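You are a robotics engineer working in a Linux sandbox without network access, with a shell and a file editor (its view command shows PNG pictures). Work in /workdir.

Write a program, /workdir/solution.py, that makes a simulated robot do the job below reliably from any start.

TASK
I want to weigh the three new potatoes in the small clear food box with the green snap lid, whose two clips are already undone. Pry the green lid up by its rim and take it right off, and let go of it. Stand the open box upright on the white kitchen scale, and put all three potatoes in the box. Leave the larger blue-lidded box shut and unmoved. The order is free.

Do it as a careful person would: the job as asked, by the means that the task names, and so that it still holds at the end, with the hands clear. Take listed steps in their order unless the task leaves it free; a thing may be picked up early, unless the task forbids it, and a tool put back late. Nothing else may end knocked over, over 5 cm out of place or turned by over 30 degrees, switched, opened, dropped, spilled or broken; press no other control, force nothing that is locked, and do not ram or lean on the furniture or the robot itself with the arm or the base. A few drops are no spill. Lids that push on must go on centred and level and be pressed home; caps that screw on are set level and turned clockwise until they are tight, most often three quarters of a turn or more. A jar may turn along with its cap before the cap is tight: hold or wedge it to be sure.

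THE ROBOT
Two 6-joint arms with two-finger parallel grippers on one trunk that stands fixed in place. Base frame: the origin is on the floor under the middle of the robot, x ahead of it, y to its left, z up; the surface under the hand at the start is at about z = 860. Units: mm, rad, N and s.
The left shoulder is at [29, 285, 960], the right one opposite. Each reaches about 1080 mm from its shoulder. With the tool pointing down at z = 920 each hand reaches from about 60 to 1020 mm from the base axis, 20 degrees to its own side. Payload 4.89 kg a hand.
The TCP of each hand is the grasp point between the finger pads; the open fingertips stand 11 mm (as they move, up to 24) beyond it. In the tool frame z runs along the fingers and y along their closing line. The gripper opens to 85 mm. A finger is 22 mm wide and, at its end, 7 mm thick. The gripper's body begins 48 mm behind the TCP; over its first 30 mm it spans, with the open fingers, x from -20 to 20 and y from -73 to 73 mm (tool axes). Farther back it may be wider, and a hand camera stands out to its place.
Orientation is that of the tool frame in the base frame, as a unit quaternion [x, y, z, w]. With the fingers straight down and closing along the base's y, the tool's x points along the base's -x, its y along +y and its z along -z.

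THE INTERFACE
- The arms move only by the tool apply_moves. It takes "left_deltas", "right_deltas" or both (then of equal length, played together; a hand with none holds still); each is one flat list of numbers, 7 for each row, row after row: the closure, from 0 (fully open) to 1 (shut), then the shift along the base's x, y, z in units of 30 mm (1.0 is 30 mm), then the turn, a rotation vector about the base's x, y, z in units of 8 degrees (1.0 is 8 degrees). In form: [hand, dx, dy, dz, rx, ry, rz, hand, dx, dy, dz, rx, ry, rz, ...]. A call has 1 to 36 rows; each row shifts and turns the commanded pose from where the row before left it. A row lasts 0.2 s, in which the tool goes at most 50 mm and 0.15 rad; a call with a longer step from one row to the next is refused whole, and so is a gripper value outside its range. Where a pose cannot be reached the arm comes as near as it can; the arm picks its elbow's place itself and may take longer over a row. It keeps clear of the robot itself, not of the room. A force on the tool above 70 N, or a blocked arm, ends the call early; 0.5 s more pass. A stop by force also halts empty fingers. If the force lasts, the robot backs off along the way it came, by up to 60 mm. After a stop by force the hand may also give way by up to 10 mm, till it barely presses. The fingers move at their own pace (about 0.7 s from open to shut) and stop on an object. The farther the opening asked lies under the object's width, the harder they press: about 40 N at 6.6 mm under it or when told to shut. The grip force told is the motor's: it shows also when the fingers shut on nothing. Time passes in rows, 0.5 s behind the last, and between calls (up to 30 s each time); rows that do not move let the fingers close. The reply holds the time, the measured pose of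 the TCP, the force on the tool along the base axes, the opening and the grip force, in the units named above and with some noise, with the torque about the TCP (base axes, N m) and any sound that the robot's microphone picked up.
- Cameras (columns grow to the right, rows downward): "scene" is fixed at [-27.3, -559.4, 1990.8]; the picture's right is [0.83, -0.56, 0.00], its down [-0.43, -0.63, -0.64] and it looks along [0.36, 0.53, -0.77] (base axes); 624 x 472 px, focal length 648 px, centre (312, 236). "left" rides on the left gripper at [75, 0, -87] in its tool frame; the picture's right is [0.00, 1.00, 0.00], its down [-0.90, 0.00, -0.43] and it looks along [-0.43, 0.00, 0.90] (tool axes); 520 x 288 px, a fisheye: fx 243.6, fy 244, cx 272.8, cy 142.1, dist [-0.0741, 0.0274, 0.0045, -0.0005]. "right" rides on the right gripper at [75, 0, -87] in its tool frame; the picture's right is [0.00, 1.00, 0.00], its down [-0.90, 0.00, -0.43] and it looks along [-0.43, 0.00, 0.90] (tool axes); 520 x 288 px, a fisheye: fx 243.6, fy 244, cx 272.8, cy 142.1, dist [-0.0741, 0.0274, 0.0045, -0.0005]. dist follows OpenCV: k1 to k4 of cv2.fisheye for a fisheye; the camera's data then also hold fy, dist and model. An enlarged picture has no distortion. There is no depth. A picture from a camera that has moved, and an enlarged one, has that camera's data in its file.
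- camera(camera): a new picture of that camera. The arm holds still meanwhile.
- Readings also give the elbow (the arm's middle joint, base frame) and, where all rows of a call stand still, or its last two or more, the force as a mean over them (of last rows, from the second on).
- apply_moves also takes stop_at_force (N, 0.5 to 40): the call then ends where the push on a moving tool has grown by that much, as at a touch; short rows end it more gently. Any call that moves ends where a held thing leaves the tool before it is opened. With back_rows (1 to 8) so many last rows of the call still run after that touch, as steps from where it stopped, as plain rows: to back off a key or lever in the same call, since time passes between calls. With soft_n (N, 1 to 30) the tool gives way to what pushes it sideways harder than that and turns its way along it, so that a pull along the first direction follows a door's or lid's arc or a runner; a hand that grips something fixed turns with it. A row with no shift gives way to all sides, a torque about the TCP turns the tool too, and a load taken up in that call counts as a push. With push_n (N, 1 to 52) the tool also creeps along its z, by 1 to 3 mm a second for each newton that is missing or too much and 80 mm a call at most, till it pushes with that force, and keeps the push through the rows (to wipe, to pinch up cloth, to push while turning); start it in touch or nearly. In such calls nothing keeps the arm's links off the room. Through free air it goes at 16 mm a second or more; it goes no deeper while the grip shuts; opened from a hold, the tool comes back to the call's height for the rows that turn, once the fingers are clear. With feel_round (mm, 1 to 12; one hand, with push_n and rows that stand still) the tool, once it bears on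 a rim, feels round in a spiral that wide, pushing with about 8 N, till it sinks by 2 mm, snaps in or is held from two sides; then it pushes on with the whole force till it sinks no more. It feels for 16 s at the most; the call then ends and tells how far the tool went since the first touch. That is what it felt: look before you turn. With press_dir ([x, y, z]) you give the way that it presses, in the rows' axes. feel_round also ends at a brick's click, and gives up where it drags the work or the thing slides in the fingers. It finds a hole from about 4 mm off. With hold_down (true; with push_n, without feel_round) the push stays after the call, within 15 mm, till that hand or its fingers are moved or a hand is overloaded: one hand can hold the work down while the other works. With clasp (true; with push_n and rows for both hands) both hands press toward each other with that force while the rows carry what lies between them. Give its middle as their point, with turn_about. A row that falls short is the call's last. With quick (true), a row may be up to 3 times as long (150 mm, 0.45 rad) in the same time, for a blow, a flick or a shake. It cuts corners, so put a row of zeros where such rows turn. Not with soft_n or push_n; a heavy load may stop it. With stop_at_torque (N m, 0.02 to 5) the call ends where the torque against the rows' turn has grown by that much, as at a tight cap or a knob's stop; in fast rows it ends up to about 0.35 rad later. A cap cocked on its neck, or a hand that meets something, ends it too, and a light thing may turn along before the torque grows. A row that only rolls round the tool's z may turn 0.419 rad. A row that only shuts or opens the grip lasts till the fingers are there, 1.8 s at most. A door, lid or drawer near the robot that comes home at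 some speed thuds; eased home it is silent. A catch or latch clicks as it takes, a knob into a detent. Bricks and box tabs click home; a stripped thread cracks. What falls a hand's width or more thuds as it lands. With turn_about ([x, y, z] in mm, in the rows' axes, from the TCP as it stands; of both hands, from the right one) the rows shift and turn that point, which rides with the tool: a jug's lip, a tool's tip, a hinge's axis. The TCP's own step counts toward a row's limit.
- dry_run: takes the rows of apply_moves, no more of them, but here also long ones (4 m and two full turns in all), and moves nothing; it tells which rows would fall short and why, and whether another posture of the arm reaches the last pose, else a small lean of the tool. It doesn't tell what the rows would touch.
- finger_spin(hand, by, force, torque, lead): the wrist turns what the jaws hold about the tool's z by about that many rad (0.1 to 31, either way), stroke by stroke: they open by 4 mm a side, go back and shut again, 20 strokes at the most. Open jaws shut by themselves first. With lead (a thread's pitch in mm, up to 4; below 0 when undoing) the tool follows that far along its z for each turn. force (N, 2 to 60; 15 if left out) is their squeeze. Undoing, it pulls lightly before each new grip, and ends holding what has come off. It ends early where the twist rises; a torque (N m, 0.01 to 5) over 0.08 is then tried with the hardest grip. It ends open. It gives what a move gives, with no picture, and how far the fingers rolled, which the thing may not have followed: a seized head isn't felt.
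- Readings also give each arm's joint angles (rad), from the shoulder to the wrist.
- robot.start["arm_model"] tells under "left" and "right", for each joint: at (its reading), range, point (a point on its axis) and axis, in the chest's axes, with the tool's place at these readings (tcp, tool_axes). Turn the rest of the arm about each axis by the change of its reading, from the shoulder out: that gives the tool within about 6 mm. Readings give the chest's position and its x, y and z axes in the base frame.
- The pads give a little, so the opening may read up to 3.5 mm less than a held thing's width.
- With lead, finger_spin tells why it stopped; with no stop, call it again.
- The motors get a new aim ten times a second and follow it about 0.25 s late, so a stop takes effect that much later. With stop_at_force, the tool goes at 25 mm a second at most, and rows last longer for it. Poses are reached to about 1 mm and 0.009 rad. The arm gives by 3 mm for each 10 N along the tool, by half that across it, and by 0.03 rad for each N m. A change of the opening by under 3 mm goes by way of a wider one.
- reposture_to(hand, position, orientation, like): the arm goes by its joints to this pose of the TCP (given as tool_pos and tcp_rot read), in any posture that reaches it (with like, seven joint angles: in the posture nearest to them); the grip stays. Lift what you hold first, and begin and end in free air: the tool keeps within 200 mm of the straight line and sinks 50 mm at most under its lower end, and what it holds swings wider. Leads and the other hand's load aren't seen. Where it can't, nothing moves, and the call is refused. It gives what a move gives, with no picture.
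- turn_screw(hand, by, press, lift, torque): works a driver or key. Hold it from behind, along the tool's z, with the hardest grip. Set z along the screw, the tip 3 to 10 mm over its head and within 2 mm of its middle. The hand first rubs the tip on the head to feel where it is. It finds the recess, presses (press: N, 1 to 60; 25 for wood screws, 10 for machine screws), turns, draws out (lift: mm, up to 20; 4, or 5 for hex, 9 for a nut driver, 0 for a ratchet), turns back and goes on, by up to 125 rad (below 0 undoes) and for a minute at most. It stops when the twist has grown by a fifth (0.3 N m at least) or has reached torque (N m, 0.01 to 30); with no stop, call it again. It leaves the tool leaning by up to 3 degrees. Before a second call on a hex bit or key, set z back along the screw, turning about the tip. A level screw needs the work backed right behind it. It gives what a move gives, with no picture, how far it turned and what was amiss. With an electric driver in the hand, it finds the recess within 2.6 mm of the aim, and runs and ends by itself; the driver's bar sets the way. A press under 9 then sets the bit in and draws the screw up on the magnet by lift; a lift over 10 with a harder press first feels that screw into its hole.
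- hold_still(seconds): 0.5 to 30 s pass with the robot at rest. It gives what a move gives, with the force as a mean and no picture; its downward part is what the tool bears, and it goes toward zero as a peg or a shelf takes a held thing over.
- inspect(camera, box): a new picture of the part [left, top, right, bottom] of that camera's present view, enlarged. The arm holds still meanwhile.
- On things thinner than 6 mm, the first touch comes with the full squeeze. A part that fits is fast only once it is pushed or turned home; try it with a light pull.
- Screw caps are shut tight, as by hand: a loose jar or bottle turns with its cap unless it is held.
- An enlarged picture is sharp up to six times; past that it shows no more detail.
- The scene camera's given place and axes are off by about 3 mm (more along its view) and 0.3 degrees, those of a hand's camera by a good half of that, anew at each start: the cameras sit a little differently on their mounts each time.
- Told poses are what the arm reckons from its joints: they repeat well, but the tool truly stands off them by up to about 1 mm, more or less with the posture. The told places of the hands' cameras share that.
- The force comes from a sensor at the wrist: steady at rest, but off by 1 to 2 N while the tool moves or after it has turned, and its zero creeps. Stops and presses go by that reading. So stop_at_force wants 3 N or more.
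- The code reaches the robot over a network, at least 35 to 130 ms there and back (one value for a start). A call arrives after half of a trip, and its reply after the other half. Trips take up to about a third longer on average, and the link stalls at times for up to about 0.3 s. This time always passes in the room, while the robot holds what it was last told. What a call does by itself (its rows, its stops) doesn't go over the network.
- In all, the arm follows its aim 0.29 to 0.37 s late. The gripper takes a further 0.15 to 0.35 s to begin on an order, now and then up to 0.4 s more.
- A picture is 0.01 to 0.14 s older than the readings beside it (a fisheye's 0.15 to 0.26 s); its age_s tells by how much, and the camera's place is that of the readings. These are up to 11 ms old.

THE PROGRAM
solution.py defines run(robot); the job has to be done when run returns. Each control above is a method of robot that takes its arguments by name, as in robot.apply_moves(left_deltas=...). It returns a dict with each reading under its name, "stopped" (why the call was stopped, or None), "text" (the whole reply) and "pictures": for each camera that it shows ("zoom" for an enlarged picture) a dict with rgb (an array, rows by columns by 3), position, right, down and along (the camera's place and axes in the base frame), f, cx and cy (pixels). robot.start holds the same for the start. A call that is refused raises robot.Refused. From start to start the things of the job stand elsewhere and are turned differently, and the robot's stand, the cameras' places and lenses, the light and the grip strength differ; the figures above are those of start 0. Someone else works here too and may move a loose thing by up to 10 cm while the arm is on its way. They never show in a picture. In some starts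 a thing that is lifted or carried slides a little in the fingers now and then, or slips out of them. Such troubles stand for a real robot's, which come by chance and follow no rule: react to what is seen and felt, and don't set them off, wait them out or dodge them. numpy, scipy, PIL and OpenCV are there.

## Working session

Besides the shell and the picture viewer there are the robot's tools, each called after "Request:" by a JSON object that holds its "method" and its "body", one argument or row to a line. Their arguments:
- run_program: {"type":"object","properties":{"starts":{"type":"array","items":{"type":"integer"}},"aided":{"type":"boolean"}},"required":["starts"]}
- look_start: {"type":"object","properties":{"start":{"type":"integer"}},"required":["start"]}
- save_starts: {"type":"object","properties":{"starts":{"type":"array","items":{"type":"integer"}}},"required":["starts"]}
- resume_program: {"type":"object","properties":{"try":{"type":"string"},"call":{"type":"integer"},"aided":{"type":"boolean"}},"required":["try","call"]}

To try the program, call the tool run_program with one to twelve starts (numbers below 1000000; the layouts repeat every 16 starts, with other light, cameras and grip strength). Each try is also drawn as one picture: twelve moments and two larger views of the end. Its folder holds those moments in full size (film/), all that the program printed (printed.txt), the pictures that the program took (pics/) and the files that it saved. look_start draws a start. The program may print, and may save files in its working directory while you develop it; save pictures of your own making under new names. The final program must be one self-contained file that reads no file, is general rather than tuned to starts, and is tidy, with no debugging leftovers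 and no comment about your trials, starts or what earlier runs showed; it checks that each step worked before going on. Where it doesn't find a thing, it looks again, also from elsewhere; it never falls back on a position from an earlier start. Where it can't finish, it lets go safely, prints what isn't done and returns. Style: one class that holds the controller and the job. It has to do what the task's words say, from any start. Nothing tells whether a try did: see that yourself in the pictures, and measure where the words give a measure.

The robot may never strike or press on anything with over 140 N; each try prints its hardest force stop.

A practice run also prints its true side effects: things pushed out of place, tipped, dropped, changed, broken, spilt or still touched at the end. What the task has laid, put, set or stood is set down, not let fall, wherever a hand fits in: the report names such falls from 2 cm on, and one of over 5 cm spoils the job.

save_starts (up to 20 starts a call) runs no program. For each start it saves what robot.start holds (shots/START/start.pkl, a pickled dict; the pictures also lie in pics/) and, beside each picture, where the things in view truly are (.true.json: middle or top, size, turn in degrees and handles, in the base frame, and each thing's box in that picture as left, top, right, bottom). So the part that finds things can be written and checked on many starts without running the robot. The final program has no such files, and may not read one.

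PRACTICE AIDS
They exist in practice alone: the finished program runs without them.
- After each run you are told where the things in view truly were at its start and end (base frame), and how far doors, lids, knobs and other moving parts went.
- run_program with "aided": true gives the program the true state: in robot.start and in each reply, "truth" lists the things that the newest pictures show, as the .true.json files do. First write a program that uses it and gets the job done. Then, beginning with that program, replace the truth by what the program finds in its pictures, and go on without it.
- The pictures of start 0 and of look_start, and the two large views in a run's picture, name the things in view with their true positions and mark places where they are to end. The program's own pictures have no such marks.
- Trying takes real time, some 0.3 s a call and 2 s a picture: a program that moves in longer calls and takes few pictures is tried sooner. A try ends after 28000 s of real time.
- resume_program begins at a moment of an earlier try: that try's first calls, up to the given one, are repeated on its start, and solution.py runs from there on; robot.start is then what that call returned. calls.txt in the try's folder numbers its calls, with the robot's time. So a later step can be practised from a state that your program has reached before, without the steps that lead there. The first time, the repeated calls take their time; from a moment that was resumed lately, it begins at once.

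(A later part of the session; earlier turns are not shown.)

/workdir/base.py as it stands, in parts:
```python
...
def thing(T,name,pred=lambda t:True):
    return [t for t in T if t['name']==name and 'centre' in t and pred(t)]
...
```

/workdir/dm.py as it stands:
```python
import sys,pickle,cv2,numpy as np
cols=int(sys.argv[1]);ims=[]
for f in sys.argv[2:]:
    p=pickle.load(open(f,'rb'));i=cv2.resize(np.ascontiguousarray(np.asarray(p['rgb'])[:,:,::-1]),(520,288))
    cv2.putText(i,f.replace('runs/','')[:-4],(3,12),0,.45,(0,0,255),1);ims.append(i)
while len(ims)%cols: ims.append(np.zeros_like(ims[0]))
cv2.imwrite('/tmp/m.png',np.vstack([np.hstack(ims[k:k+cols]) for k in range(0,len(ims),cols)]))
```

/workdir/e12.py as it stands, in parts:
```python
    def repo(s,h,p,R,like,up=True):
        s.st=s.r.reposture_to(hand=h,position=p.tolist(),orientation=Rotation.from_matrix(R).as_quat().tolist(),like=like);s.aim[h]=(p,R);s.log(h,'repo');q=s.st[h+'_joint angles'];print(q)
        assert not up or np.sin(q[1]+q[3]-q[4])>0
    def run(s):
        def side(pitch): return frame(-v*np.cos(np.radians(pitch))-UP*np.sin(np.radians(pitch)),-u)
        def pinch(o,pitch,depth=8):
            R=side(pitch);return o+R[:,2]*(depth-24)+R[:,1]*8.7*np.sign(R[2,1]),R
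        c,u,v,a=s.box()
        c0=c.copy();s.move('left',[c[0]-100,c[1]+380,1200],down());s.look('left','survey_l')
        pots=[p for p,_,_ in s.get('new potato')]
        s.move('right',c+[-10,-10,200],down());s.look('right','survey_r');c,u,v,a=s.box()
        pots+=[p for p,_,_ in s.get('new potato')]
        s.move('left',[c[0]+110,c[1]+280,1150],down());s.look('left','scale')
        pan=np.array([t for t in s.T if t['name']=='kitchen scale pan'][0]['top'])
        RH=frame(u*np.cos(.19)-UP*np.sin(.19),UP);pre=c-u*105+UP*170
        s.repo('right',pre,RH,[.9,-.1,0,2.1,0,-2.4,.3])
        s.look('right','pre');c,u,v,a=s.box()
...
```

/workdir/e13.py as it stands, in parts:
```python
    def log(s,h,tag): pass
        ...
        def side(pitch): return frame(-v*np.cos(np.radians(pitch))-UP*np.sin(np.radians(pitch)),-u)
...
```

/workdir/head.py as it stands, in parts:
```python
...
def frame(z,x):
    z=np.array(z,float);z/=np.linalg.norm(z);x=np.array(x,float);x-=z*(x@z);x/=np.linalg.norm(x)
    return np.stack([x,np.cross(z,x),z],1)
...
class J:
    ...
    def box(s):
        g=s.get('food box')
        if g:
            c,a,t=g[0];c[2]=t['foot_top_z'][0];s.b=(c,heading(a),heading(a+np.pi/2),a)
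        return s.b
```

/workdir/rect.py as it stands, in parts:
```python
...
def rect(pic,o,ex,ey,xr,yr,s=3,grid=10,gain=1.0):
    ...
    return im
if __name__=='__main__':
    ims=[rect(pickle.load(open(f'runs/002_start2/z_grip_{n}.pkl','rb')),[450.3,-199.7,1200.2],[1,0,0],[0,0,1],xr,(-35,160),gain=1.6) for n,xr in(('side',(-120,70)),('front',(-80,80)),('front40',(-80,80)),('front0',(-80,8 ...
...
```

Request:
{"method": "resume_program", "body": {
  "try": "021_start4",
  "call": 18,
  "aided": true
}}

```text
start 4: the program ran to its end; ended at 111 s after 75 calls; force stops 0; side effects: food box is still touched; picture: runs/023_start4/film.png
truly, at the start (base frame, mm): food box middle [500.0, -100.0, 954.0], turned 180.0 degrees; kitchen scale pan top [688.0, 145.0, 878.0], turned -90.0 degrees; new potato middle [358.0, -68.0, 877.0], turned -123.0 degrees; food box top [500.0, -100.0, 928.0], turned 180.0 degrees; new potato middle [436.0, 256.0, 877.0], turned 95.0 degrees; new potato middle [332.0, 252.0, 876.0], turned -146.0 degrees; green-lidded food box clip middle [402.0, -100.0, 989.0], turned to 100.0 degrees (shut 0.0, open 100.0); lid middle [500.0, -100.0, 983.0], turned 180.0 degrees; kitchen scale tare button middle [584.0, 90.0, 879.0], slid to -0.0 (shut 0.0, open 2.0); green-lidded food box clip middle [598.0, -100.0, 989.0], turned to 100.0 degrees (shut 0.0, open 100.0); sandwich box clip middle [405.0, -100.0, 912.0], turned to 0.0 degrees (shut 0.0, open 100.0); kitchen scale middle [670.0, 145.0, 869.0], turned -90.0 degrees; lid middle [500.0, -100.0, 919.0], turned 180.0 degrees; slice of bread middle [680.0, 366.0, 873.0]; bread plate middle [680.0, 365.0, 870.0], turned 180.0 degrees; sandwich box middle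 [500.0, -100.0, 890.0], turned 180.0 degrees
truly, at the end (base frame, mm): food box middle [500.0, -100.0, 954.0], turned 180.0 degrees; kitchen scale pan top [688.0, 145.0, 878.0], turned -90.0 degrees; new potato middle [358.0, -68.0, 877.0], turned -123.0 degrees; food box top [500.0, -100.0, 928.0], turned 180.0 degrees; new potato middle [436.0, 256.0, 877.0], turned 95.0 degrees; new potato middle [332.0, 252.0, 876.0], turned -146.0 degrees; lid middle [500.0, -100.0, 919.0], turned 180.0 degrees; lid middle [500.0, -100.0, 983.0], turned 180.0 degrees; sandwich box clip middle [405.0, -100.0, 912.0], turned to 0.0 degrees (shut 0.0, open 100.0); green-lidded food box clip middle [402.0, -99.0, 988.0], turned to 99.4 degrees (shut 0.0, open 100.0); sandwich box middle [500.0, -100.0, 890.0], turned 180.0 degrees; green-lidded food box clip middle [598.0, -101.0, 988.0], turned to 99.3 degrees (shut 0.0, open 100.0); sandwich box clip middle [595.0, -100.0, 912.0], turned to 0.0 degrees (shut 0.0, open 100.0); kitchen scale tare button middle [584.0, 90.0, 879.0], slid to -0.0 (shut 0.0, open 2.0); toaster browning dial middle [701.0, -160.0, 898.0], turned to 100.0 degrees (shut 0.0, open 250.0); measuring jug middle [635.0, -295.0, 932.0], turned -90.0 degrees
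truly, parts that move: green-lidded food box clip turns from 0 (shut) to 100 (open) degrees: 100 at the start, 99.8 to 100 on the way, 99.8 at the end; kitchen scale tare button slides from 0 (shut) to 2 (open) mm: -0 at the start, -0 to -0 on the way, -0 at the end; green-lidded food box clip turns from 0 (shut) to 100 (open) degrees: 100 at the start, 99.8 to 100 on the way, 99.8 at the end; sandwich box clip turns from 0 (shut) to 100 (open) degrees: 0 at the start, 0 to 0 on the way, 0 at the end; sandwich box clip turns from 0 (shut) to 100 (open) degrees: 0 at the start, 0 to 0 on the way, 0 at the end; sandwich box clip turns from 0 (shut) to 100 (open) degrees: 0 at the start, 0 to 0 on the way, 0 at the end; toaster browning dial turns from 0 (shut) to 250 (open) degrees: 100 at the start, 100 to 100 on the way, 100 at the end; tea drawer slides from 0 (shut) to 420 (open) mm: 0 at the start, 0 to 0 on the way, 0 at the end
```

```bash
cd /workdir; sed 's/, /,/g; s/  */ /g; s/\.0\b//g' runs/023_start4/log.txt | cut -c1-250
```

```text
[(8,0.3,1.6,-37.1),(9,0,1.8,-38.1),(10,-0.2,1.6,-39.3),(11,-1.1,2.4,-40.2),(12,-1.9,3.5,-40.7),(13,-2.9,4.2,-41.1),(14,-4.3,5.3,-41.7),(15,-6.1,7.5,-42.1),(16,-7.6,9.5,-43.2)]
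D 6
 pinch 17.7 [-0.4,0.1,-0.3] [([500,-100,954],0),([500,-100,983],0)]
 pop4.5 18 [-0.4,-0.7,1] pop [([500,-100,954],0),([501,-100,986],2)]
 back 17.7 [-0.7,-0.5,0] [([500,-100,954],0),([500,-96,999],16)]
 slide 17.7 [-0.6,-0.5,-0.1] [([500,-100,954],0),([501,-90,999],16)]
D 5
 pinch 17.7 [-0.4,0.1,-0.1] [([500,-100,954],0),([500,-100,983],0)]
 pop4.5 17.7 [-0.1,0.2,-0.1] [([501,-100,954],0),([501,-100,985],3)]
 back 17.7 [-0.9,-0.1,-0.4] [([500,-100,954],0),([501,-96,999],16)]
 slide 17.7 [-1.1,-0.5,-0.1] [([500,-100,954],0),([500,-89,998],16)]
D 4
 pinch 17.1 [-0.5,-0.6,-0.1] [([500,-100,954],0),([500,-101,983],0)]
 pop4.5 17.1 [0.1,-1.5,0] [([500,-100,954],0),([500,-101,985],3)]
 back 17.1 [-0.8,-0.4,0] [([500,-100,954],0),([500,-96,999],16)]
 slide 17.1 [-0.8,-0.5,-0.2] [([500,-100,954],0),([501,-89,998],16)]
D 7
 pinch 18 [-0.3,0,-0.2] [([500,-100,954],0),([501,-100,983],0)]
 pop4.5 18 [-0.7,0.2,0.1] [([500,-100,954],0),([501,-100,985],3)]
 back 17.1 [0.2,-0.6,0] [([500,-100,954],0),([501,-98,993],9)]
 slide 16.8 [0,0,0.1] [([500,-100,954],0),([501,-91,993],9)]
D 8
 pinch 18 [-1.3,-0.2,0.1] [([500,-100,954],0),([501,-100,983],0)]
 pop4.5 18 [-0.2,-0.2,-0.2] pop [([500,-100,954],0),([501,-101,985],3)]
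 back 16.8 [-0.6,-0.2,3.6] [([500,-100,956],0),([500,-99,987],2)]
 slide 16.8 [0.5,8.3,3.1] [([501,-96,956],0),([500,-95,988],2)]
D 3
 pinch 17.1 [-0.3,-1,-0.1] pop [([500,-100,954],0),([501,-101,984],0)]
 pop4.5 17.1 [-0.4,-0.9,0.5] [([500,-100,954],0),([500,-101,985],3)]
 back 17.1 [-0.3,0.2,0.2] [([500,-100,954],0),([501,-96,1000],16)]
 slide 17.1 [-0.7,0,0] [([500,-100,954],0),([501,-89,999],16)]
```

```bash
cd /workdir; python3 dm.py 3 runs/021_start{0,1,2,6,10,11,12,13}/d24*.pkl runs/021_start{4,7,8,9}/d02*.pkl runs/021_start{1,10,13}/d48*.pkl
```

```text
(no output)
```

View /tmp/m.png

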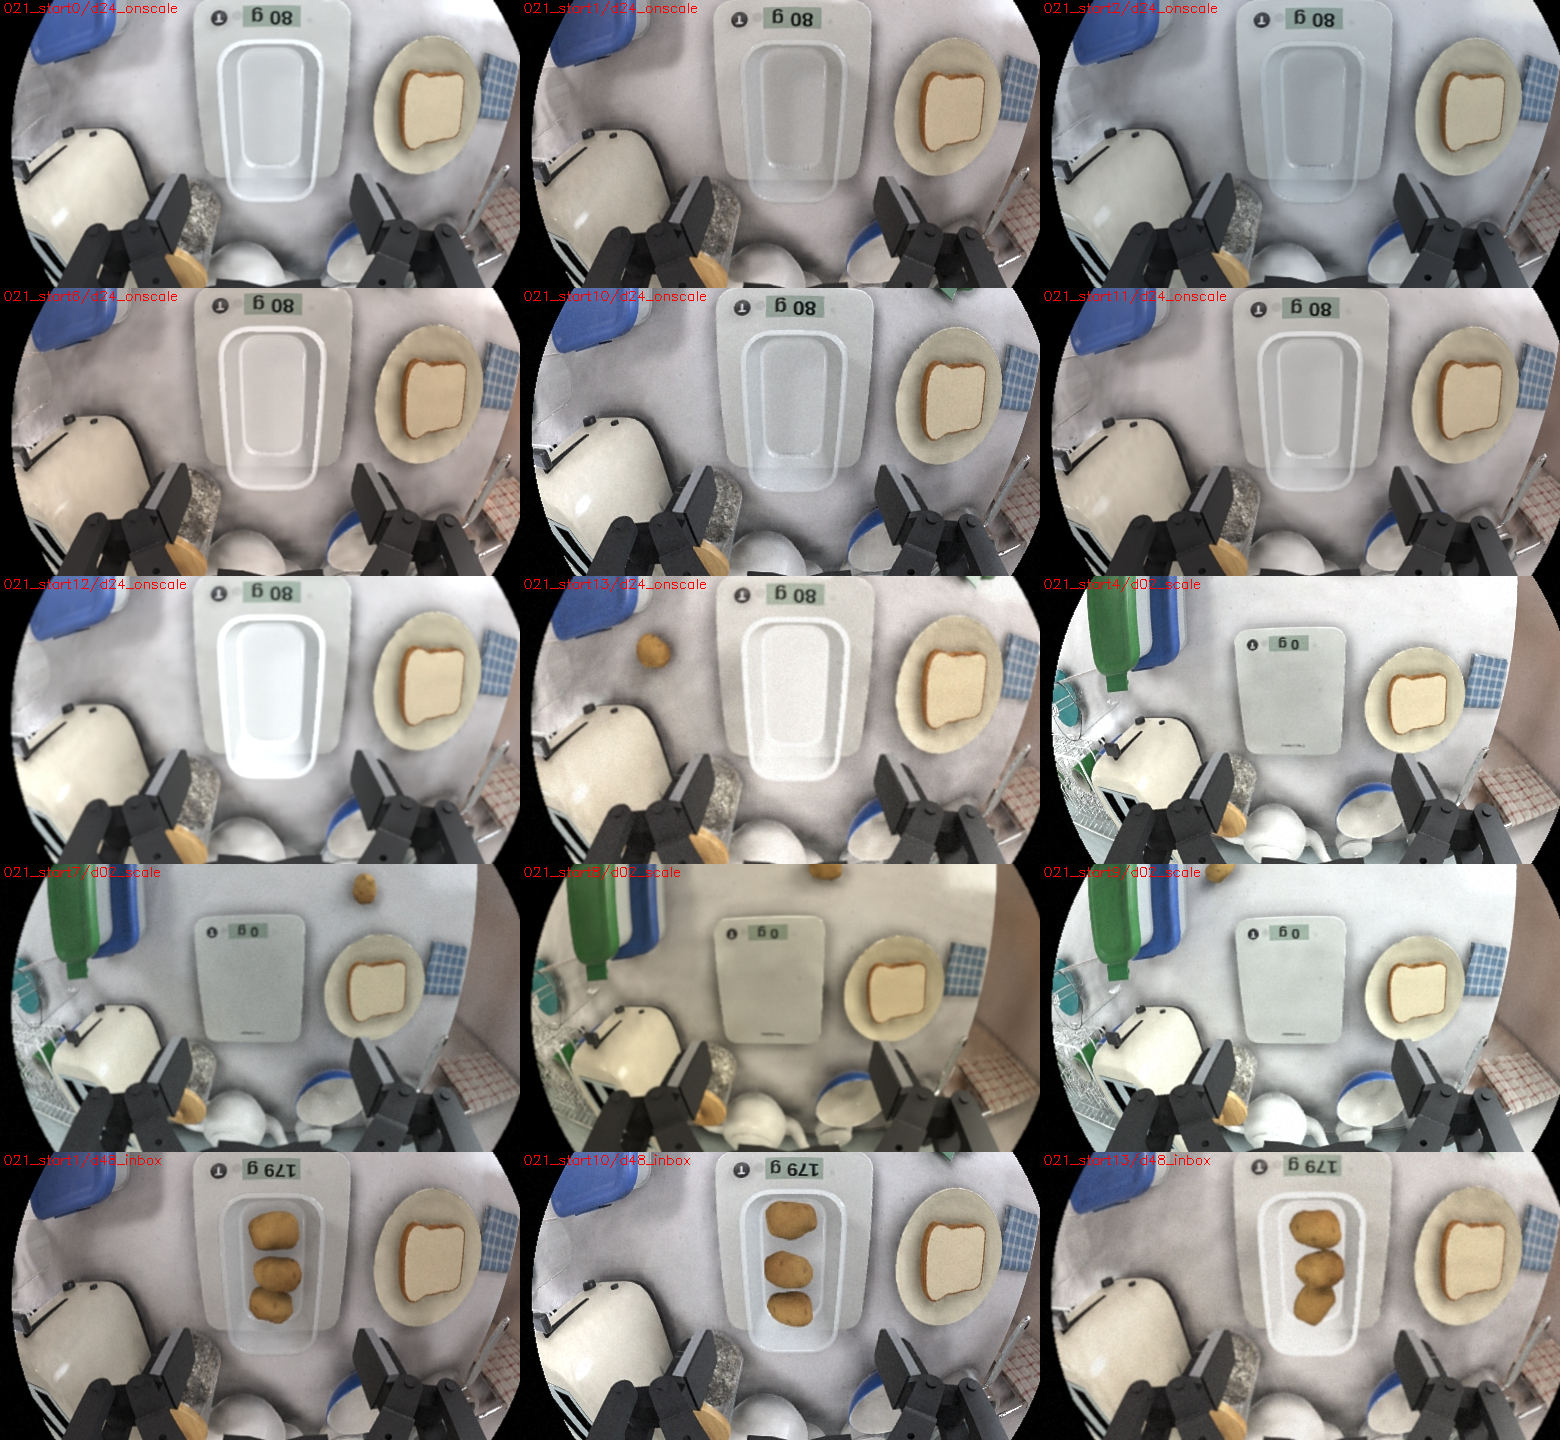

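```bash
cd /workdir; cat > avg.py <<'E'
from rect import *
import glob
def avg(tag,name,z,xr,yr,pred=lambda t:True):
    ims=[]
    for f in sorted(glob.glob(f'runs/021*/d*_{tag}.pkl')):
        p=pickle.load(open(f,'rb'));t=thing(p['truth'],name,pred)[0];a=np.radians((t['yaw']+45)%90-45)
        ims.append(rect(p,[*t['centre'][:2],z],[np.cos(a),np.sin(a),0],[-np.sin(a),np.cos(a),0],xr,yr).astype(float))
    return np.mean(ims,0)
r=((-125,125),(-100,100))
a=avg('scale','kitchen scale',878,*r);b=avg('onscale','food box',938,*r);c=avg('survey_r','food box',988,*r);d=avg('box','food box',984,*r)
b=np.clip((b-170)*3+128,0,255)
cv2.imwrite('/tmp/m.png',np.vstack([np.hstack([a,b]),np.hstack([c,d])]))
E
python3 avg.py
```

```text
[ WARN:0@1.998] global loadsave.cpp:1063 imwrite_ Unsupported depth image for selected encoder is fallbacked to CV_8U.
```

View /tmp/m.png

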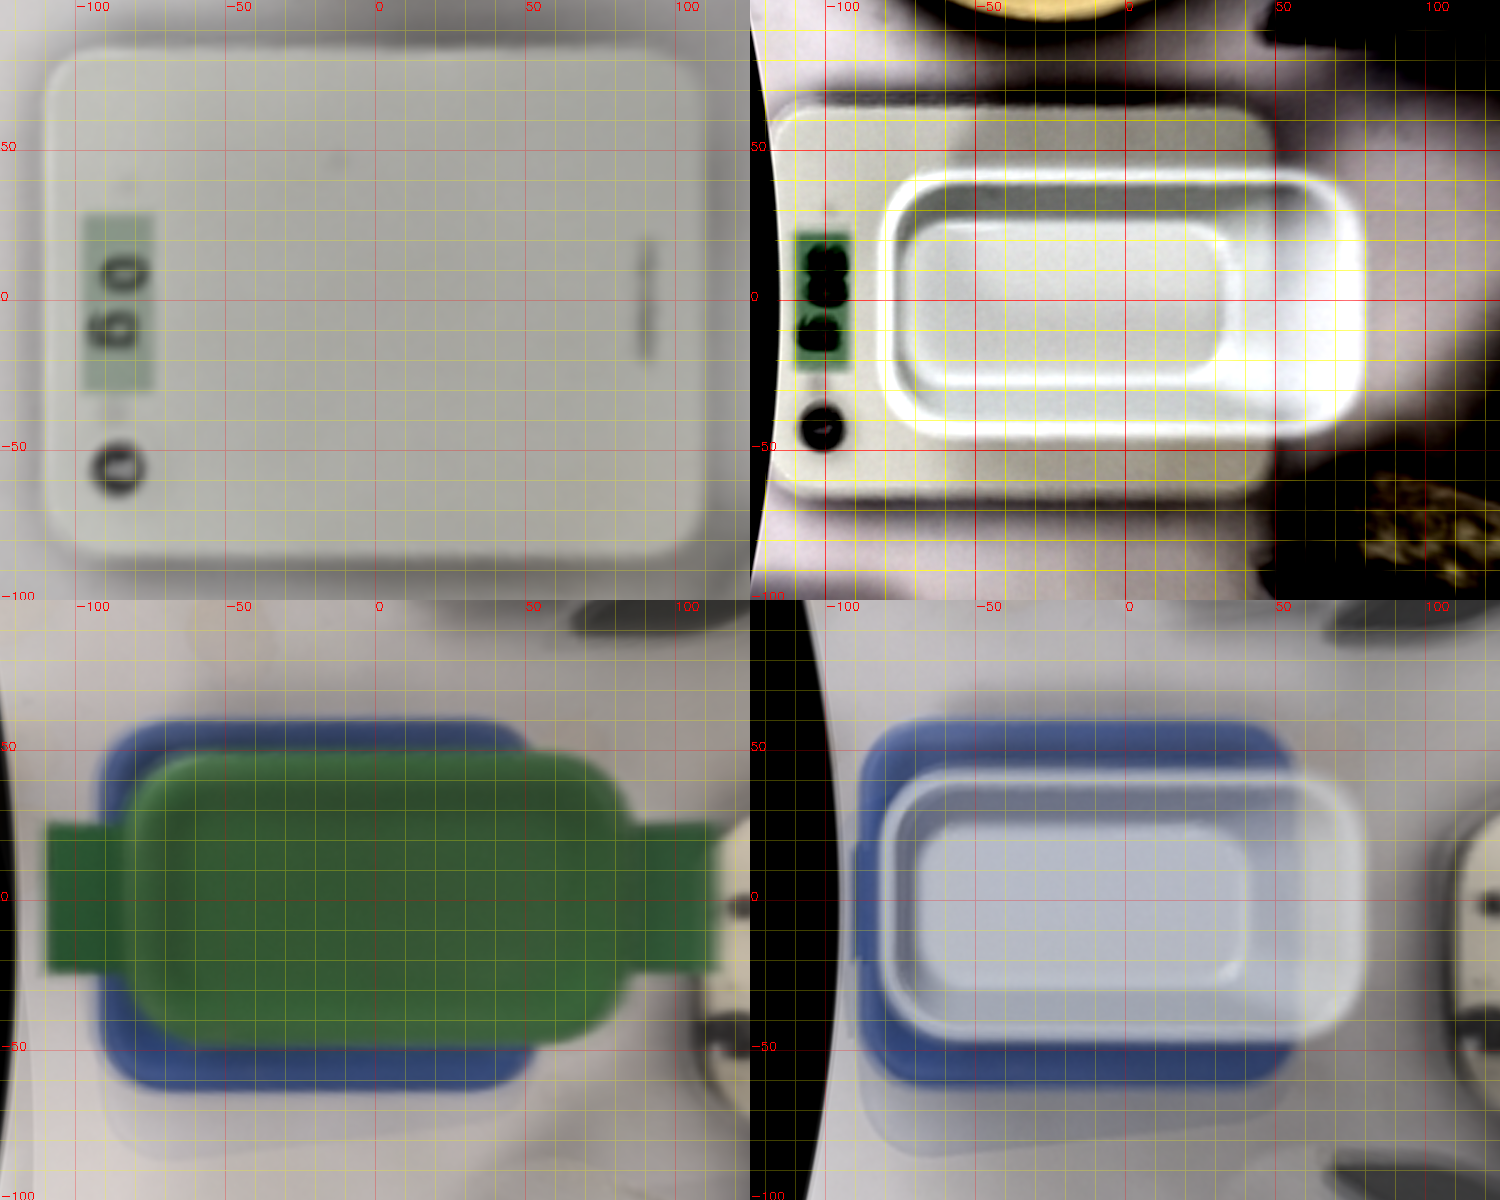

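```bash
cd /workdir; cat > p1.py <<'E'
"""Opens the green-lidded food box, stands it on the kitchen scale and fills it with potatoes.

The right hand steadies the box while the left pries the lid off and lays it on the counter.
The left hand then carries the box and the potatoes. Things are found with the hand cameras.
Lengths are in mm. The place of a thing is (x, y, z of its underside, heading in rad).
"""
import cv2
import numpy as np
from scipy import ndimage
from scipy.optimize import minimize
from scipy.spatial.transform import Rotation

UP = np.array([0.0, 0.0, 1.0])
COUNTER_Z = 860.0
PAN_Z = COUNTER_Z + 18          # top of the scale
SEAT_Z = COUNTER_Z + 64         # hollow of the blue lid, in which the food box stands

# Outlines: half length, half width and corner radius.
LID = (85, 49, 30)
CLIPS = (110, 25, 2)
RIM = (78.5, 42.3, 25)
BLUE_LID = (96, 80, 28)
SCALE = (110, 85, 20)
POTATO = (26, 20, 20)

LID_SEAT = 51                   # from the underside of the box to that of its lid
LID_HEIGHT = 17
RIM_HEIGHT = 60
PAN_OFFSET = 18                 # from the middle of the scale to that of its pan
POTATO_MIDDLE = 17
POTATO_AREA = 1600
POTATO_COUNT = 3


# ---------------------------------------------------------------- geometry

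def heading(angle):
    return np.array([np.cos(angle), np.sin(angle), 0.0])


def fold(angle, about=0.0):
    """The direction of the same line that lies within a quarter turn of `about`."""
    return (angle - about + np.pi / 2) % np.pi - np.pi / 2 + about


def turn(axis, degrees):
    return Rotation.from_rotvec(axis * np.radians(degrees)).as_matrix()


def axes(place):
    """The origin of a place, its lengthwise direction and the direction to its left."""
    return np.array(place[:3], float), heading(place[3]), heading(place[3] + np.pi / 2)


def to_base(place, points):
    """Points given as (along, left) or (along, left, up) of a place, in the base frame."""
    origin, along, left = axes(place)
    points = np.asarray(points, float)
    return origin + points @ np.array([along, left, UP])[:points.shape[-1]]


def to_local(place, points):
    origin, along, left = axes(place)
    return (np.asarray(points)[..., :2] - origin[:2]) @ np.array([along[:2], left[:2]]).T


def apart(a, b):
    return float(np.hypot(a[0] - b[0], a[1] - b[1]))


def outside(shape, points):
    """Signed distance of local points from a rounded rectangle."""
    beyond = np.abs(points) - np.array(shape[:2]) + shape[2]
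    return np.linalg.norm(np.maximum(beyond, 0), axis=-1) + np.minimum(beyond.max(-1), 0) - shape[2]


def outline(shape, grow=0.0):
    """Local points round a rounded rectangle that is grown by so much on every side."""
    a, b, radius = shape[0] - shape[2], shape[1] - shape[2], shape[2] + grow
    quarter = [(a + radius, b * t) for t in (0.25, 0.75)]
    quarter += [(a + radius * np.cos(t), b + radius * np.sin(t)) for t in np.linspace(0, np.pi / 2, 6)]
    quarter += [(a * t, b + radius) for t in (0.9, 0.7, 0.5, 0.3, 0.1)]
    return np.vstack([np.array(quarter) * sign for sign in ((1, 1), (-1, 1), (-1, -1), (1, -1))])


def grid(half, step):
    """A square of local points, indexed by x and then y."""
    line = np.arange(-(half // step), half // step + 1) * float(step)
    return np.stack(np.meshgrid(line, line, indexing="ij"), -1)


def tool_frame(z, x):
    """The tool's axes with its fingers along z and its camera toward x."""
    x = x - z * (x @ z)
    x = x / np.linalg.norm(x)
    return np.stack([x, np.cross(z, x), z], 1)


def pointing_down(angle=0.0):
    """Fingers down and closing across that heading; the camera looks along it."""
    return tool_frame(-UP, -heading(angle))


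# ---------------------------------------------------------------- seeing

def project(view, points):
    """Pixel places of base-frame points in a hand camera's fisheye picture."""
    ray = points - np.asarray(view["position"])
    x, y, z = (ray @ np.asarray(view[name]) for name in ("right", "down", "along"))
    radius = np.hypot(x, y) + 1e-9
    angle = np.minimum(np.arctan2(radius, z), 1.5)
    bent = angle * (1 + sum(k * angle ** (2 * i + 2) for i, k in enumerate(view["dist"]))) / radius
    return np.stack([view["cx"] + view["f"] * bent * x, view["cy"] + view["fy"] * bent * y], -1) - 0.5


def balanced(rgb):
    """The picture scaled so that its pale surfaces are white of brightness 1."""
    rgb = cv2.GaussianBlur(np.asarray(rgb, np.float32), (0, 0), 0.6) + 1
    high, low = rgb.max(-1), rgb.min(-1)
    bright = high > 0.55 * np.percentile(high, 90)
    paleness = low / high
    return rgb / np.median(rgb[bright & (paleness >= np.percentile(paleness[bright], 35))], axis=0)


def sample(view, points):
    """The colours seen at an array of points; black where they are out of view."""
    pixels = project(view, points).astype(np.float32)
    return cv2.remap(view["colour"], pixels[..., 0], pixels[..., 1], cv2.INTER_LINEAR)


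def plan(view, near, z, half, step):
    """A level square round a point as seen from straight above: its colours and its points."""
    points = to_base((near[0], near[1], z, 0), grid(half, step))
    return sample(view, points), points


def tinted(colour, hues, saturation):
    hsv = cv2.cvtColor(colour, cv2.COLOR_RGB2HSV)
    return (hsv[..., 0] > hues[0]) & (hsv[..., 0] < hues[1]) & (hsv[..., 1] > saturation) & (hsv[..., 2] > 0.13)


def is_green(colour):
    return tinted(colour, (90, 160), 0.22)


def is_blue(colour):
    return tinted(colour, (205, 250), 0.25)


def is_potato(colour):
    return tinted(colour, (22, 52), 0.38)


def is_pale(colour):
    return (colour.min(-1) > 0.4) & (colour.min(-1) > 0.86 * colour.max(-1))


def best_match(image, points, pattern, reach, angles, method=cv2.TM_CCORR):
    """Slides and turns a pattern, a function of local points, over a plan: the best score and place."""
    window = grid(reach, points[1, 0, 0] - points[0, 0, 0])
    best = (-np.inf, None)
    for angle in angles:
        kernel = pattern(to_local((0, 0, 0, angle), window)).astype(np.float32)
        _, score, _, (j, i) = cv2.minMaxLoc(cv2.matchTemplate(image.astype(np.float32), kernel, method))
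        if score > best[0]:
            best = (score, np.append(points[i + len(window) // 2, j + len(window) // 2], angle))
    return best


def search(view, near, z, radius, feature, pattern, reach, span=180, method=cv2.TM_CCORR):
    """Matches a pattern to a feature of the level z within a radius, first coarsely and then finely."""
    colour, points = plan(view, near, z, radius + reach, 2)
    angles = np.radians(np.arange(-span / 2, span / 2, 4))
    _, place = best_match(feature(colour, 2), points, pattern, reach, angles, method)
    colour, points = plan(view, place, z, reach + 6, 1)
    angles = place[3] + np.radians(np.arange(-4, 4.1, 0.5))
    return best_match(feature(colour, 1), points, pattern, reach, angles, method)


def fit_lid(view, guess):
    """Fits the green lid's silhouette, starting from a guess: its place and how well it agrees (0 to 1)."""
    rings = ((0, 0), (0, 12), (-4, LID_HEIGHT))
    body = np.vstack([np.insert(outline(LID, grow), 2, z, axis=1) for grow, z in rings])
    clips = [np.array([(end * x, y, z) for x, z in ((80, 9), (80, 13), (109, 12), (109, 17)) for y in (-25, 25)])
             for end in (-1, 1)]

    def silhouette(place):
        canvas = np.zeros(green.shape, np.uint8)
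        for part in [body] + clips:
            pixels = (project(view, to_base(place, part)) * 2 + 0.5) * 16
            cv2.fillConvexPoly(canvas, cv2.convexHull(pixels.astype(np.int32)), 1, shift=4)
        return canvas

    def shifted(change):
        return guess + np.array([change[0], change[1], 0, change[2] / 80])

    green = is_green(cv2.resize(view["colour"], None, fx=2, fy=2)).astype(np.uint8)
    green &= cv2.dilate(silhouette(guess), np.ones((61, 61), np.uint8))
    green = ndimage.binary_fill_holes(green).astype(np.uint8)
    simplex = np.vstack([np.zeros(3), 4 * np.eye(3)])
    fit = minimize(lambda change: np.count_nonzero(silhouette(shifted(change)) != green), np.zeros(3),
                   method="Nelder-Mead", options={"initial_simplex": simplex, "xatol": 0.1, "fatol": 5})
    place = shifted(fit.x)
    area = np.count_nonzero(silhouette(place))
    return place, 1 - fit.fun / area if area > 2000 else 0.0


def find_lid(view, near, z, radius):
    """The place of the green lid if it lies level with its underside at z, else None."""
    def pattern(local):
        distance = np.minimum(outside(LID, local), outside(CLIPS, local))
        return 2.0 * (distance < 0) - (distance < 12)

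    area, place = search(view, near, z + 12, radius, lambda colour, step: is_green(colour), pattern, 126)
    if area < 8000:
        return None
    place, agreement = fit_lid(view, np.array([place[0], place[1], z, fold(place[3])]))
    return place if agreement > 0.75 else None


def find_blue_box(view, near, radius):
    """The place of the blue lid, which the green one may partly hide, or None."""
    def feature(colour, step):
        return 1.0 * is_blue(colour) - is_pale(colour)

    def pattern(local):
        distance = outside(BLUE_LID, local)
        return np.where(np.abs(distance) < 14, -np.sign(distance), 0)

    score, place = search(view, near, SEAT_Z - 3, radius, feature, pattern, 132)
    return place if score > 6000 else None


def find_scale(view, near, radius):
    """The scale's place, from its display and tare button; its heading leads from them to the pan."""
    def feature(colour, step):
        grey = np.log(colour[..., 0] + 0.1)
        return np.minimum(grey - cv2.morphologyEx(grey, cv2.MORPH_CLOSE, np.ones((36 // step + 1,) * 2)), 0)

    def pattern(local):
        display = outside((11.5, 29.5, 1), local - (0, 17)) < 0
        button = np.linalg.norm(local - (0, -38), axis=-1) < 9
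        return -0.5 * display - 1.0 * button

    score, strip = search(view, near, PAN_Z, radius, feature, pattern, 52, 360, cv2.TM_CCOEFF_NORMED)
    red, green, blue = np.median(sample(view, to_base(strip, outline((8, 26, 1))[None] + (0, 17)))[0], axis=0)
    if score < 0.55 or green < 1.03 * max(red, blue):
        return None
    return np.append(to_base(strip, (86, 17, COUNTER_Z - PAN_Z)), strip[3])


def match_rim(view, near, z, radius):
    """The likeliest place of the open box standing at z, and the share of its rim that shows there."""
    def feature(colour, step):
        grey = cv2.GaussianBlur(np.log(colour.min(-1) + 0.1), (0, 0), 1.0 / step)
        disc = cv2.getStructuringElement(cv2.MORPH_ELLIPSE, (12 // step + 1,) * 2)
        return np.tanh(cv2.morphologyEx(grey, cv2.MORPH_TOPHAT, disc) / 0.05)

    def pattern(local):
        distance = outside(RIM, local) / 3
        return (1 - distance ** 2) * np.exp(-distance ** 2 / 2)

    _, place = search(view, near, z + RIM_HEIGHT, radius, feature, pattern, 94)
    rings = to_base(place, np.array([outline(RIM, grow) for grow in (-5.5, 0, 5.5)]))
    inner, rim, outer = sample(view, rings).min(-1)
    return np.array([place[0], place[1], z, fold(place[3])]), np.mean(rim > 1.008 * np.maximum(inner, outer))


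def split(points, count):
    """Divides the points of a blob among so many things that touch one another."""
    middle = points.mean(0)
    lengthwise = (points - middle) @ np.linalg.eigh(np.cov(points.T))[1][:, 1]
    parts = np.array_split(points[np.argsort(lengthwise)], count)
    for _ in range(8):
        owner = np.argmin([np.linalg.norm(points - part.mean(0), axis=1) for part in parts], axis=0)
        parts = [points[owner == k] for k in np.unique(owner)]
    return parts


def find_potatoes(view, near, z, radius):
    """The places of the potatoes that lie on the level z within a square round a point."""
    step = 1.5
    colour, points = plan(view, near, z + POTATO_MIDDLE, radius, step)
    skin = ndimage.binary_fill_holes(is_potato(colour)).astype(np.uint8)
    skin = cv2.morphologyEx(skin, cv2.MORPH_OPEN, cv2.getStructuringElement(cv2.MORPH_ELLIPSE, (15, 15)))
    ground = is_pale(colour) | is_blue(colour) | is_green(colour)
    count, labels = cv2.connectedComponents(skin)
    found = []
    for label in range(1, count):
        blob = labels == label
        ray = points[blob].mean(0) - view["position"]
        slant = np.hypot(1, 0.75 * np.hypot(ray[0], ray[1]) / ray[2])
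        size = blob.sum() * step ** 2 / slant / POTATO_AREA
        if not 0.6 < size < POTATO_COUNT + 0.5:
            continue
        gap = cv2.distanceTransform((~blob).astype(np.uint8), cv2.DIST_L2, 3) * step
        depth = cv2.distanceTransform(blob.astype(np.uint8), cv2.DIST_L2, 3).max() * step
        if ground[(gap > 7) & (gap < 15)].mean() < 0.45 or depth > 30:
            continue
        for part in split(points[blob][:, :2], round(size)):
            long_axis = np.linalg.eigh(np.cov(part.T))[1][:, 1]
            found.append(np.array([*part.mean(0), z, fold(np.arctan2(long_axis[1], long_axis[0]))]))
    return found
E
cat > tv.py <<'E'
import sys,glob,pickle,time,collections
from p1 import *
def load(f):
    p=pickle.load(open(f,'rb'));p['colour']=balanced(p['rgb']);return p
def th(p,name,pred=lambda t:True): return [t for t in p['truth'] if t['name']==name and 'tilt' in t and pred(t)]
def err(pl,t,off=0): return [pl[0]-t['centre'][0],pl[1]-t['centre'][1],np.degrees(fold(pl[3]-np.radians(t['yaw']+off)))]
def files(tag): return sorted(glob.glob(f'runs/02[01]*/d*_{tag}.pkl'))
def rep(tag,E,t0,miss):
    E=np.array(E);print(f'{tag:16s}',len(E),'miss',miss,*(('mean',E.mean(0).round(2),'sd',E.std(0).round(2),'min',E.min(0).round(2),'max',E.max(0).round(2)) if len(E) else ()),'t',round((time.time()-t0)/(len(E)+len(miss)),2))
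np.set_printoptions(suppress=True,linewidth=200)
if __name__=='__main__':
  w=sys.argv[1]
  if 'l' in w:
    for tag in('survey_l','survey_r','pre','pre2','hold','laid'):
        E=[];t0=time.time();m=[]
        for f in files(tag):
            p=load(f);t=th(p,'lid',lambda t:t['size'][0]<180)
            if not t:continue
            t=t[0];z=t['foot_top_z'][0]
            if tag in('pre2','hold'): pl,a=fit_lid(p,np.array([t['centre'][0]+2,t['centre'][1]-2,z,fold(np.radians(t['yaw']))+.02]))
            else:
                pl=find_lid(p,t['centre'],z,200);a=0 if pl is None else fit_lid(p,pl)[1]
            if pl is None:m.append(f[9:17])
            else:E.append(err(pl,t)+[a])
        rep('lid '+tag,E,t0,m)
  if 'b' in w:
    for tag in('survey_r','box','pots'):
        E=[];t0=time.time();m=[]
        for f in files(tag):
            p=load(f);t=th(p,'lid',lambda t:t['size'][0]>180)[0];pl=find_blue_box(p,t['centre'],100)
            if pl is None:m.append(f[9:17])
            else:E.append(err(pl,t))
        rep('blue '+tag,E,t0,m)
  if 's' in w:
    for tag in('survey_l','survey_r','scale','laid','boxlift','onscale'):
        E=[];t0=time.time();m=[]
        for f in files(tag):
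            p=load(f);t=th(load(f[:f.rindex('/')]+'/d02_scale.pkl'),'kitchen scale')[0];pl=find_scale(p,t['centre'],300)
            if pl is None:m.append(f[14:17])
            else:E.append(err(pl,t,90))
        rep('scale '+tag,E,t0,m)
  if 'r' in w:
    for tag in('box','box2','onscale','overbox','inbox','pots','scale'):
        E=[];t0=time.time();m=[]
        for f in files(tag):
            p=load(f);t=th(p,'food box' if tag!='scale' else 'kitchen scale')[0];pl,a=match_rim(p,t['centre'],t['foot_top_z'][tag=='scale'],120)
            E.append(err(pl,t)+[a])
        rep('rim '+tag,E,t0,m)
  if 'p' in w:
    for tag in('survey_l','survey_r','scale','laid','pots','pots2','pot110','pot50','inbox'):
        E=[];t0=time.time();m=[];fp=[]
        for f in files(tag):
            p=load(f);T=th(p,'new potato');z=882 if tag=='inbox' else 860;P=find_potatoes(p,p['position']+np.array([100,0,0]),z,450)
            for t in T:
                uv=project(p,np.array(t['centre']))
                if abs(t['centre'][2]-17-z)>9 or not(30<uv[0]<500 and 15<uv[1]<165) or tag in('pot110','pot50') and apart(t['centre'],p['position'])>90:continue
                q=min(P,key=lambda q:apart(q,t['centre']),default=None)
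                if q is None or apart(q,t['centre'])>30:m.append(f[14:21])
                else:E.append(err(q,t))
            fp+=[(f[14:21],q[:2].round().tolist()) for q in P if min([apart(q,t['centre']) for t in T],default=99)>45]
        rep('pot '+tag,E,t0,m);print('   FP',len(fp),fp[:6])
E
python3 tv.py lbsrp
```

```text
lid survey_l     13 miss [] mean [ 0.64 -1.51 -0.79  0.9 ] sd [2.12 2.7  0.64 0.02] min [-3.42 -6.58 -1.88  0.84] max [4.24 2.73 0.13 0.93] t 0.4
lid survey_r     13 miss [] mean [-0.15  1.   -0.04  0.98] sd [1.8  1.37 0.14 0.01] min [-3.67 -1.9  -0.26  0.96] max [2.58 3.51 0.18 0.99] t 0.41
lid pre          13 miss [] mean [ 1.36 -0.12 -0.23  0.98] sd [2.32 1.61 0.21 0.01] min [-3.16 -2.35 -0.55  0.97] max [5.92 2.85 0.17 0.99] t 0.42
lid pre2         13 miss [] mean [1.5  0.29 0.12 0.95] sd [2.12 1.49 0.43 0.01] min [-1.66 -1.46 -0.62  0.92] max [6.35 3.07 0.85 0.96] t 0.05
lid hold         13 miss [] mean [-0.27  0.04  0.62  0.97] sd [2.27 1.71 0.69 0.01] min [-5.58 -2.7  -0.28  0.95] max [2.9  2.92 2.16 0.99] t 0.05
lid laid         7 miss [] mean [-0.04  0.71 -0.02  0.97] sd [2.08 2.21 0.3  0.01] min [-3.57 -1.25 -0.42  0.96] max [3.19 5.21 0.41 0.98] t 0.43
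blue survey_r    13 miss [] mean [0.46 1.38 0.42] sd [2.17 1.39 0.27] min [-3.  -1.  -0.5] max [4.  3.  0.5] t 0.3
blue box         9 miss [] mean [-0.44 -1.22  0.17] sd [1.64 1.55 0.47] min [-3.  -4.  -0.5] max [3.  1.  0.5] t 0.29
blue pots        36 miss [] mean [-1.44 -2.78  0.25] sd [2.35 2.48 0.49] min [-5.  -8.  -0.5] max [2.  2.  1.5] t 0.29
scale survey_l   0 miss ['5/d', '0/d', '1/d', '10/', '11/', '12/', '13/', '2/d', '4/d', '6/d', '7/d', '8/d', '9/d'] t 0.24
scale survey_r   13 miss [] mean [ 0.49  1.52 -0.12] sd [2.12 2.3  0.4 ] min [-5. -3. -1.] max [4.  6.  0.5] t 0.25
scale scale      13 miss [] mean [ 0.45 -1.33  0.04] sd [1.73 1.08 0.36] min [-3.15 -3.   -0.5 ] max [3.15 0.25 0.5 ] t 0.24
scale laid       7 miss ['1/d', '12/'] mean [ 0.61 -1.07 -0.14] sd [1.81 1.29 0.35] min [-2.   -3.25 -0.5 ] max [3.15 0.25 0.5 ] t 0.24
scale boxlift    3 miss ['5/d', '1/d', '10/', '12/', '13/', '2/d'] mean [-0.05  0.58  0.17] sd [1.51 0.24 0.47] min [-1.85  0.25 -0.5 ] max [1.85 0.75 0.5 ] t 0.24
scale onscale    9 miss [] mean [-0.89 -0.56  0.  ] sd [1.88 1.01 0.41] min [-4.15 -1.25 -0.5 ] max [2.  2.  0.5] t 0.24
rim box          9 miss [] mean [-0.89 -1.11 -0.22  0.88] sd [1.45 1.45 0.34 0.1 ] min [-3.   -3.   -1.    0.69] max [2. 2. 0. 1.] t 0.14
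rim box2         9 miss [] mean [-0.44 -0.11  0.06  0.75] sd [1.64 1.37 0.16 0.08] min [-3.   -2.    0.    0.58] max [3.   3.   0.5  0.85] t 0.14
rim onscale      9 miss [] mean [-2.56  0.11 -0.17  0.86] sd [1.42 1.1  0.33 0.15] min [-5.   -2.   -0.5   0.58] max [0.  2.  0.5 1. ] t 0.13
rim overbox      27 miss [] mean [-3.85 -0.22  3.13  0.66] sd [ 9.93  1.64 16.36  0.13] min [-54.    -6.    -1.5    0.27] max [ 1.    3.   86.5   0.79] t 0.14
rim inbox        27 miss [] mean [-3.81  0.15  0.07  0.88] sd [6.12 1.21 0.32 0.15] min [-34.    -2.    -0.5    0.52] max [0.  3.  0.5 1. ] t 0.14
rim pots         36 miss [] mean [-4.36  0.31 -0.01  0.66] sd [2.16 1.63 0.3  0.12] min [-9.   -3.   -1.    0.29] max [-1.    4.    0.5   0.83] t 0.14
rim scale        13 miss [] mean [-42.62  11.15  -0.31   0.37] sd [62.96 11.31  0.67  0.06] min [-73.   -16.    -1.5    0.25] max [106.    19.     1.     0.48] t 0.15
pot survey_l     38 miss [] mean [-1.38  0.71 -5.13] sd [ 1.92  2.23 10.34] min [ -5.06  -3.61 -35.07] max [ 1.9   6.39 16.43] t 0.04
   FP 0 []
pot survey_r     23 miss ['2/d01_s'] mean [-0.27 -0.28 -3.3 ] sd [ 2.09  3.35 24.82] min [ -4.47  -7.3  -61.9 ] max [ 3.6   6.88 41.68] t 0.06
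   FP 0 []
pot scale        6 miss [] mean [-0.24 -0.92 -4.62] sd [ 1.78  1.52 11.  ] min [ -2.34  -2.93 -17.8 ] max [ 3.11  1.44 15.45] t 0.25
   FP 2 [('10/d02_', [1031.0, -79.0]), ('10/d02_', [984.0, -55.0])]
pot laid         26 miss [] mean [-1.31 -0.36 -6.19] sd [1.76 1.43 8.68] min [ -4.37  -3.35 -30.77] max [ 2.18  1.75 10.47] t 0.04
   FP 0 []
pot pots         53 miss [] mean [-2.6  -0.41 -5.68] sd [1.99 1.93 7.9 ] min [ -6.37  -3.52 -24.48] max [ 1.07  3.56 12.03] t 0.08
   FP 0 []Traceback (most recent call last):
  File "/workdir/tv.py", line 61, in <module>
    rep('pot '+tag,E,t0,m);print('   FP',len(fp),fp[:6])
    ~~~^^^^^^^^^^^^^^^^^^^
  File "/workdir/tv.py", line 9, in rep
    E=np.array(E);print(f'{tag:16s}',len(E),'miss',miss,*(('mean',E.mean(0).round(2),'sd',E.std(0).round(2),'min',E.min(0).round(2),'max',E.max(0).round(2)) if len(E) else ()),'t',round((time.time()-t0)/(len(E)+len(miss)),2))
                                                                                                                                                                                          ~~~~~~~~~~~~~~~~^^~~~~~~~~~~~~~~~~~
ZeroDivisionError: float division by zero
```

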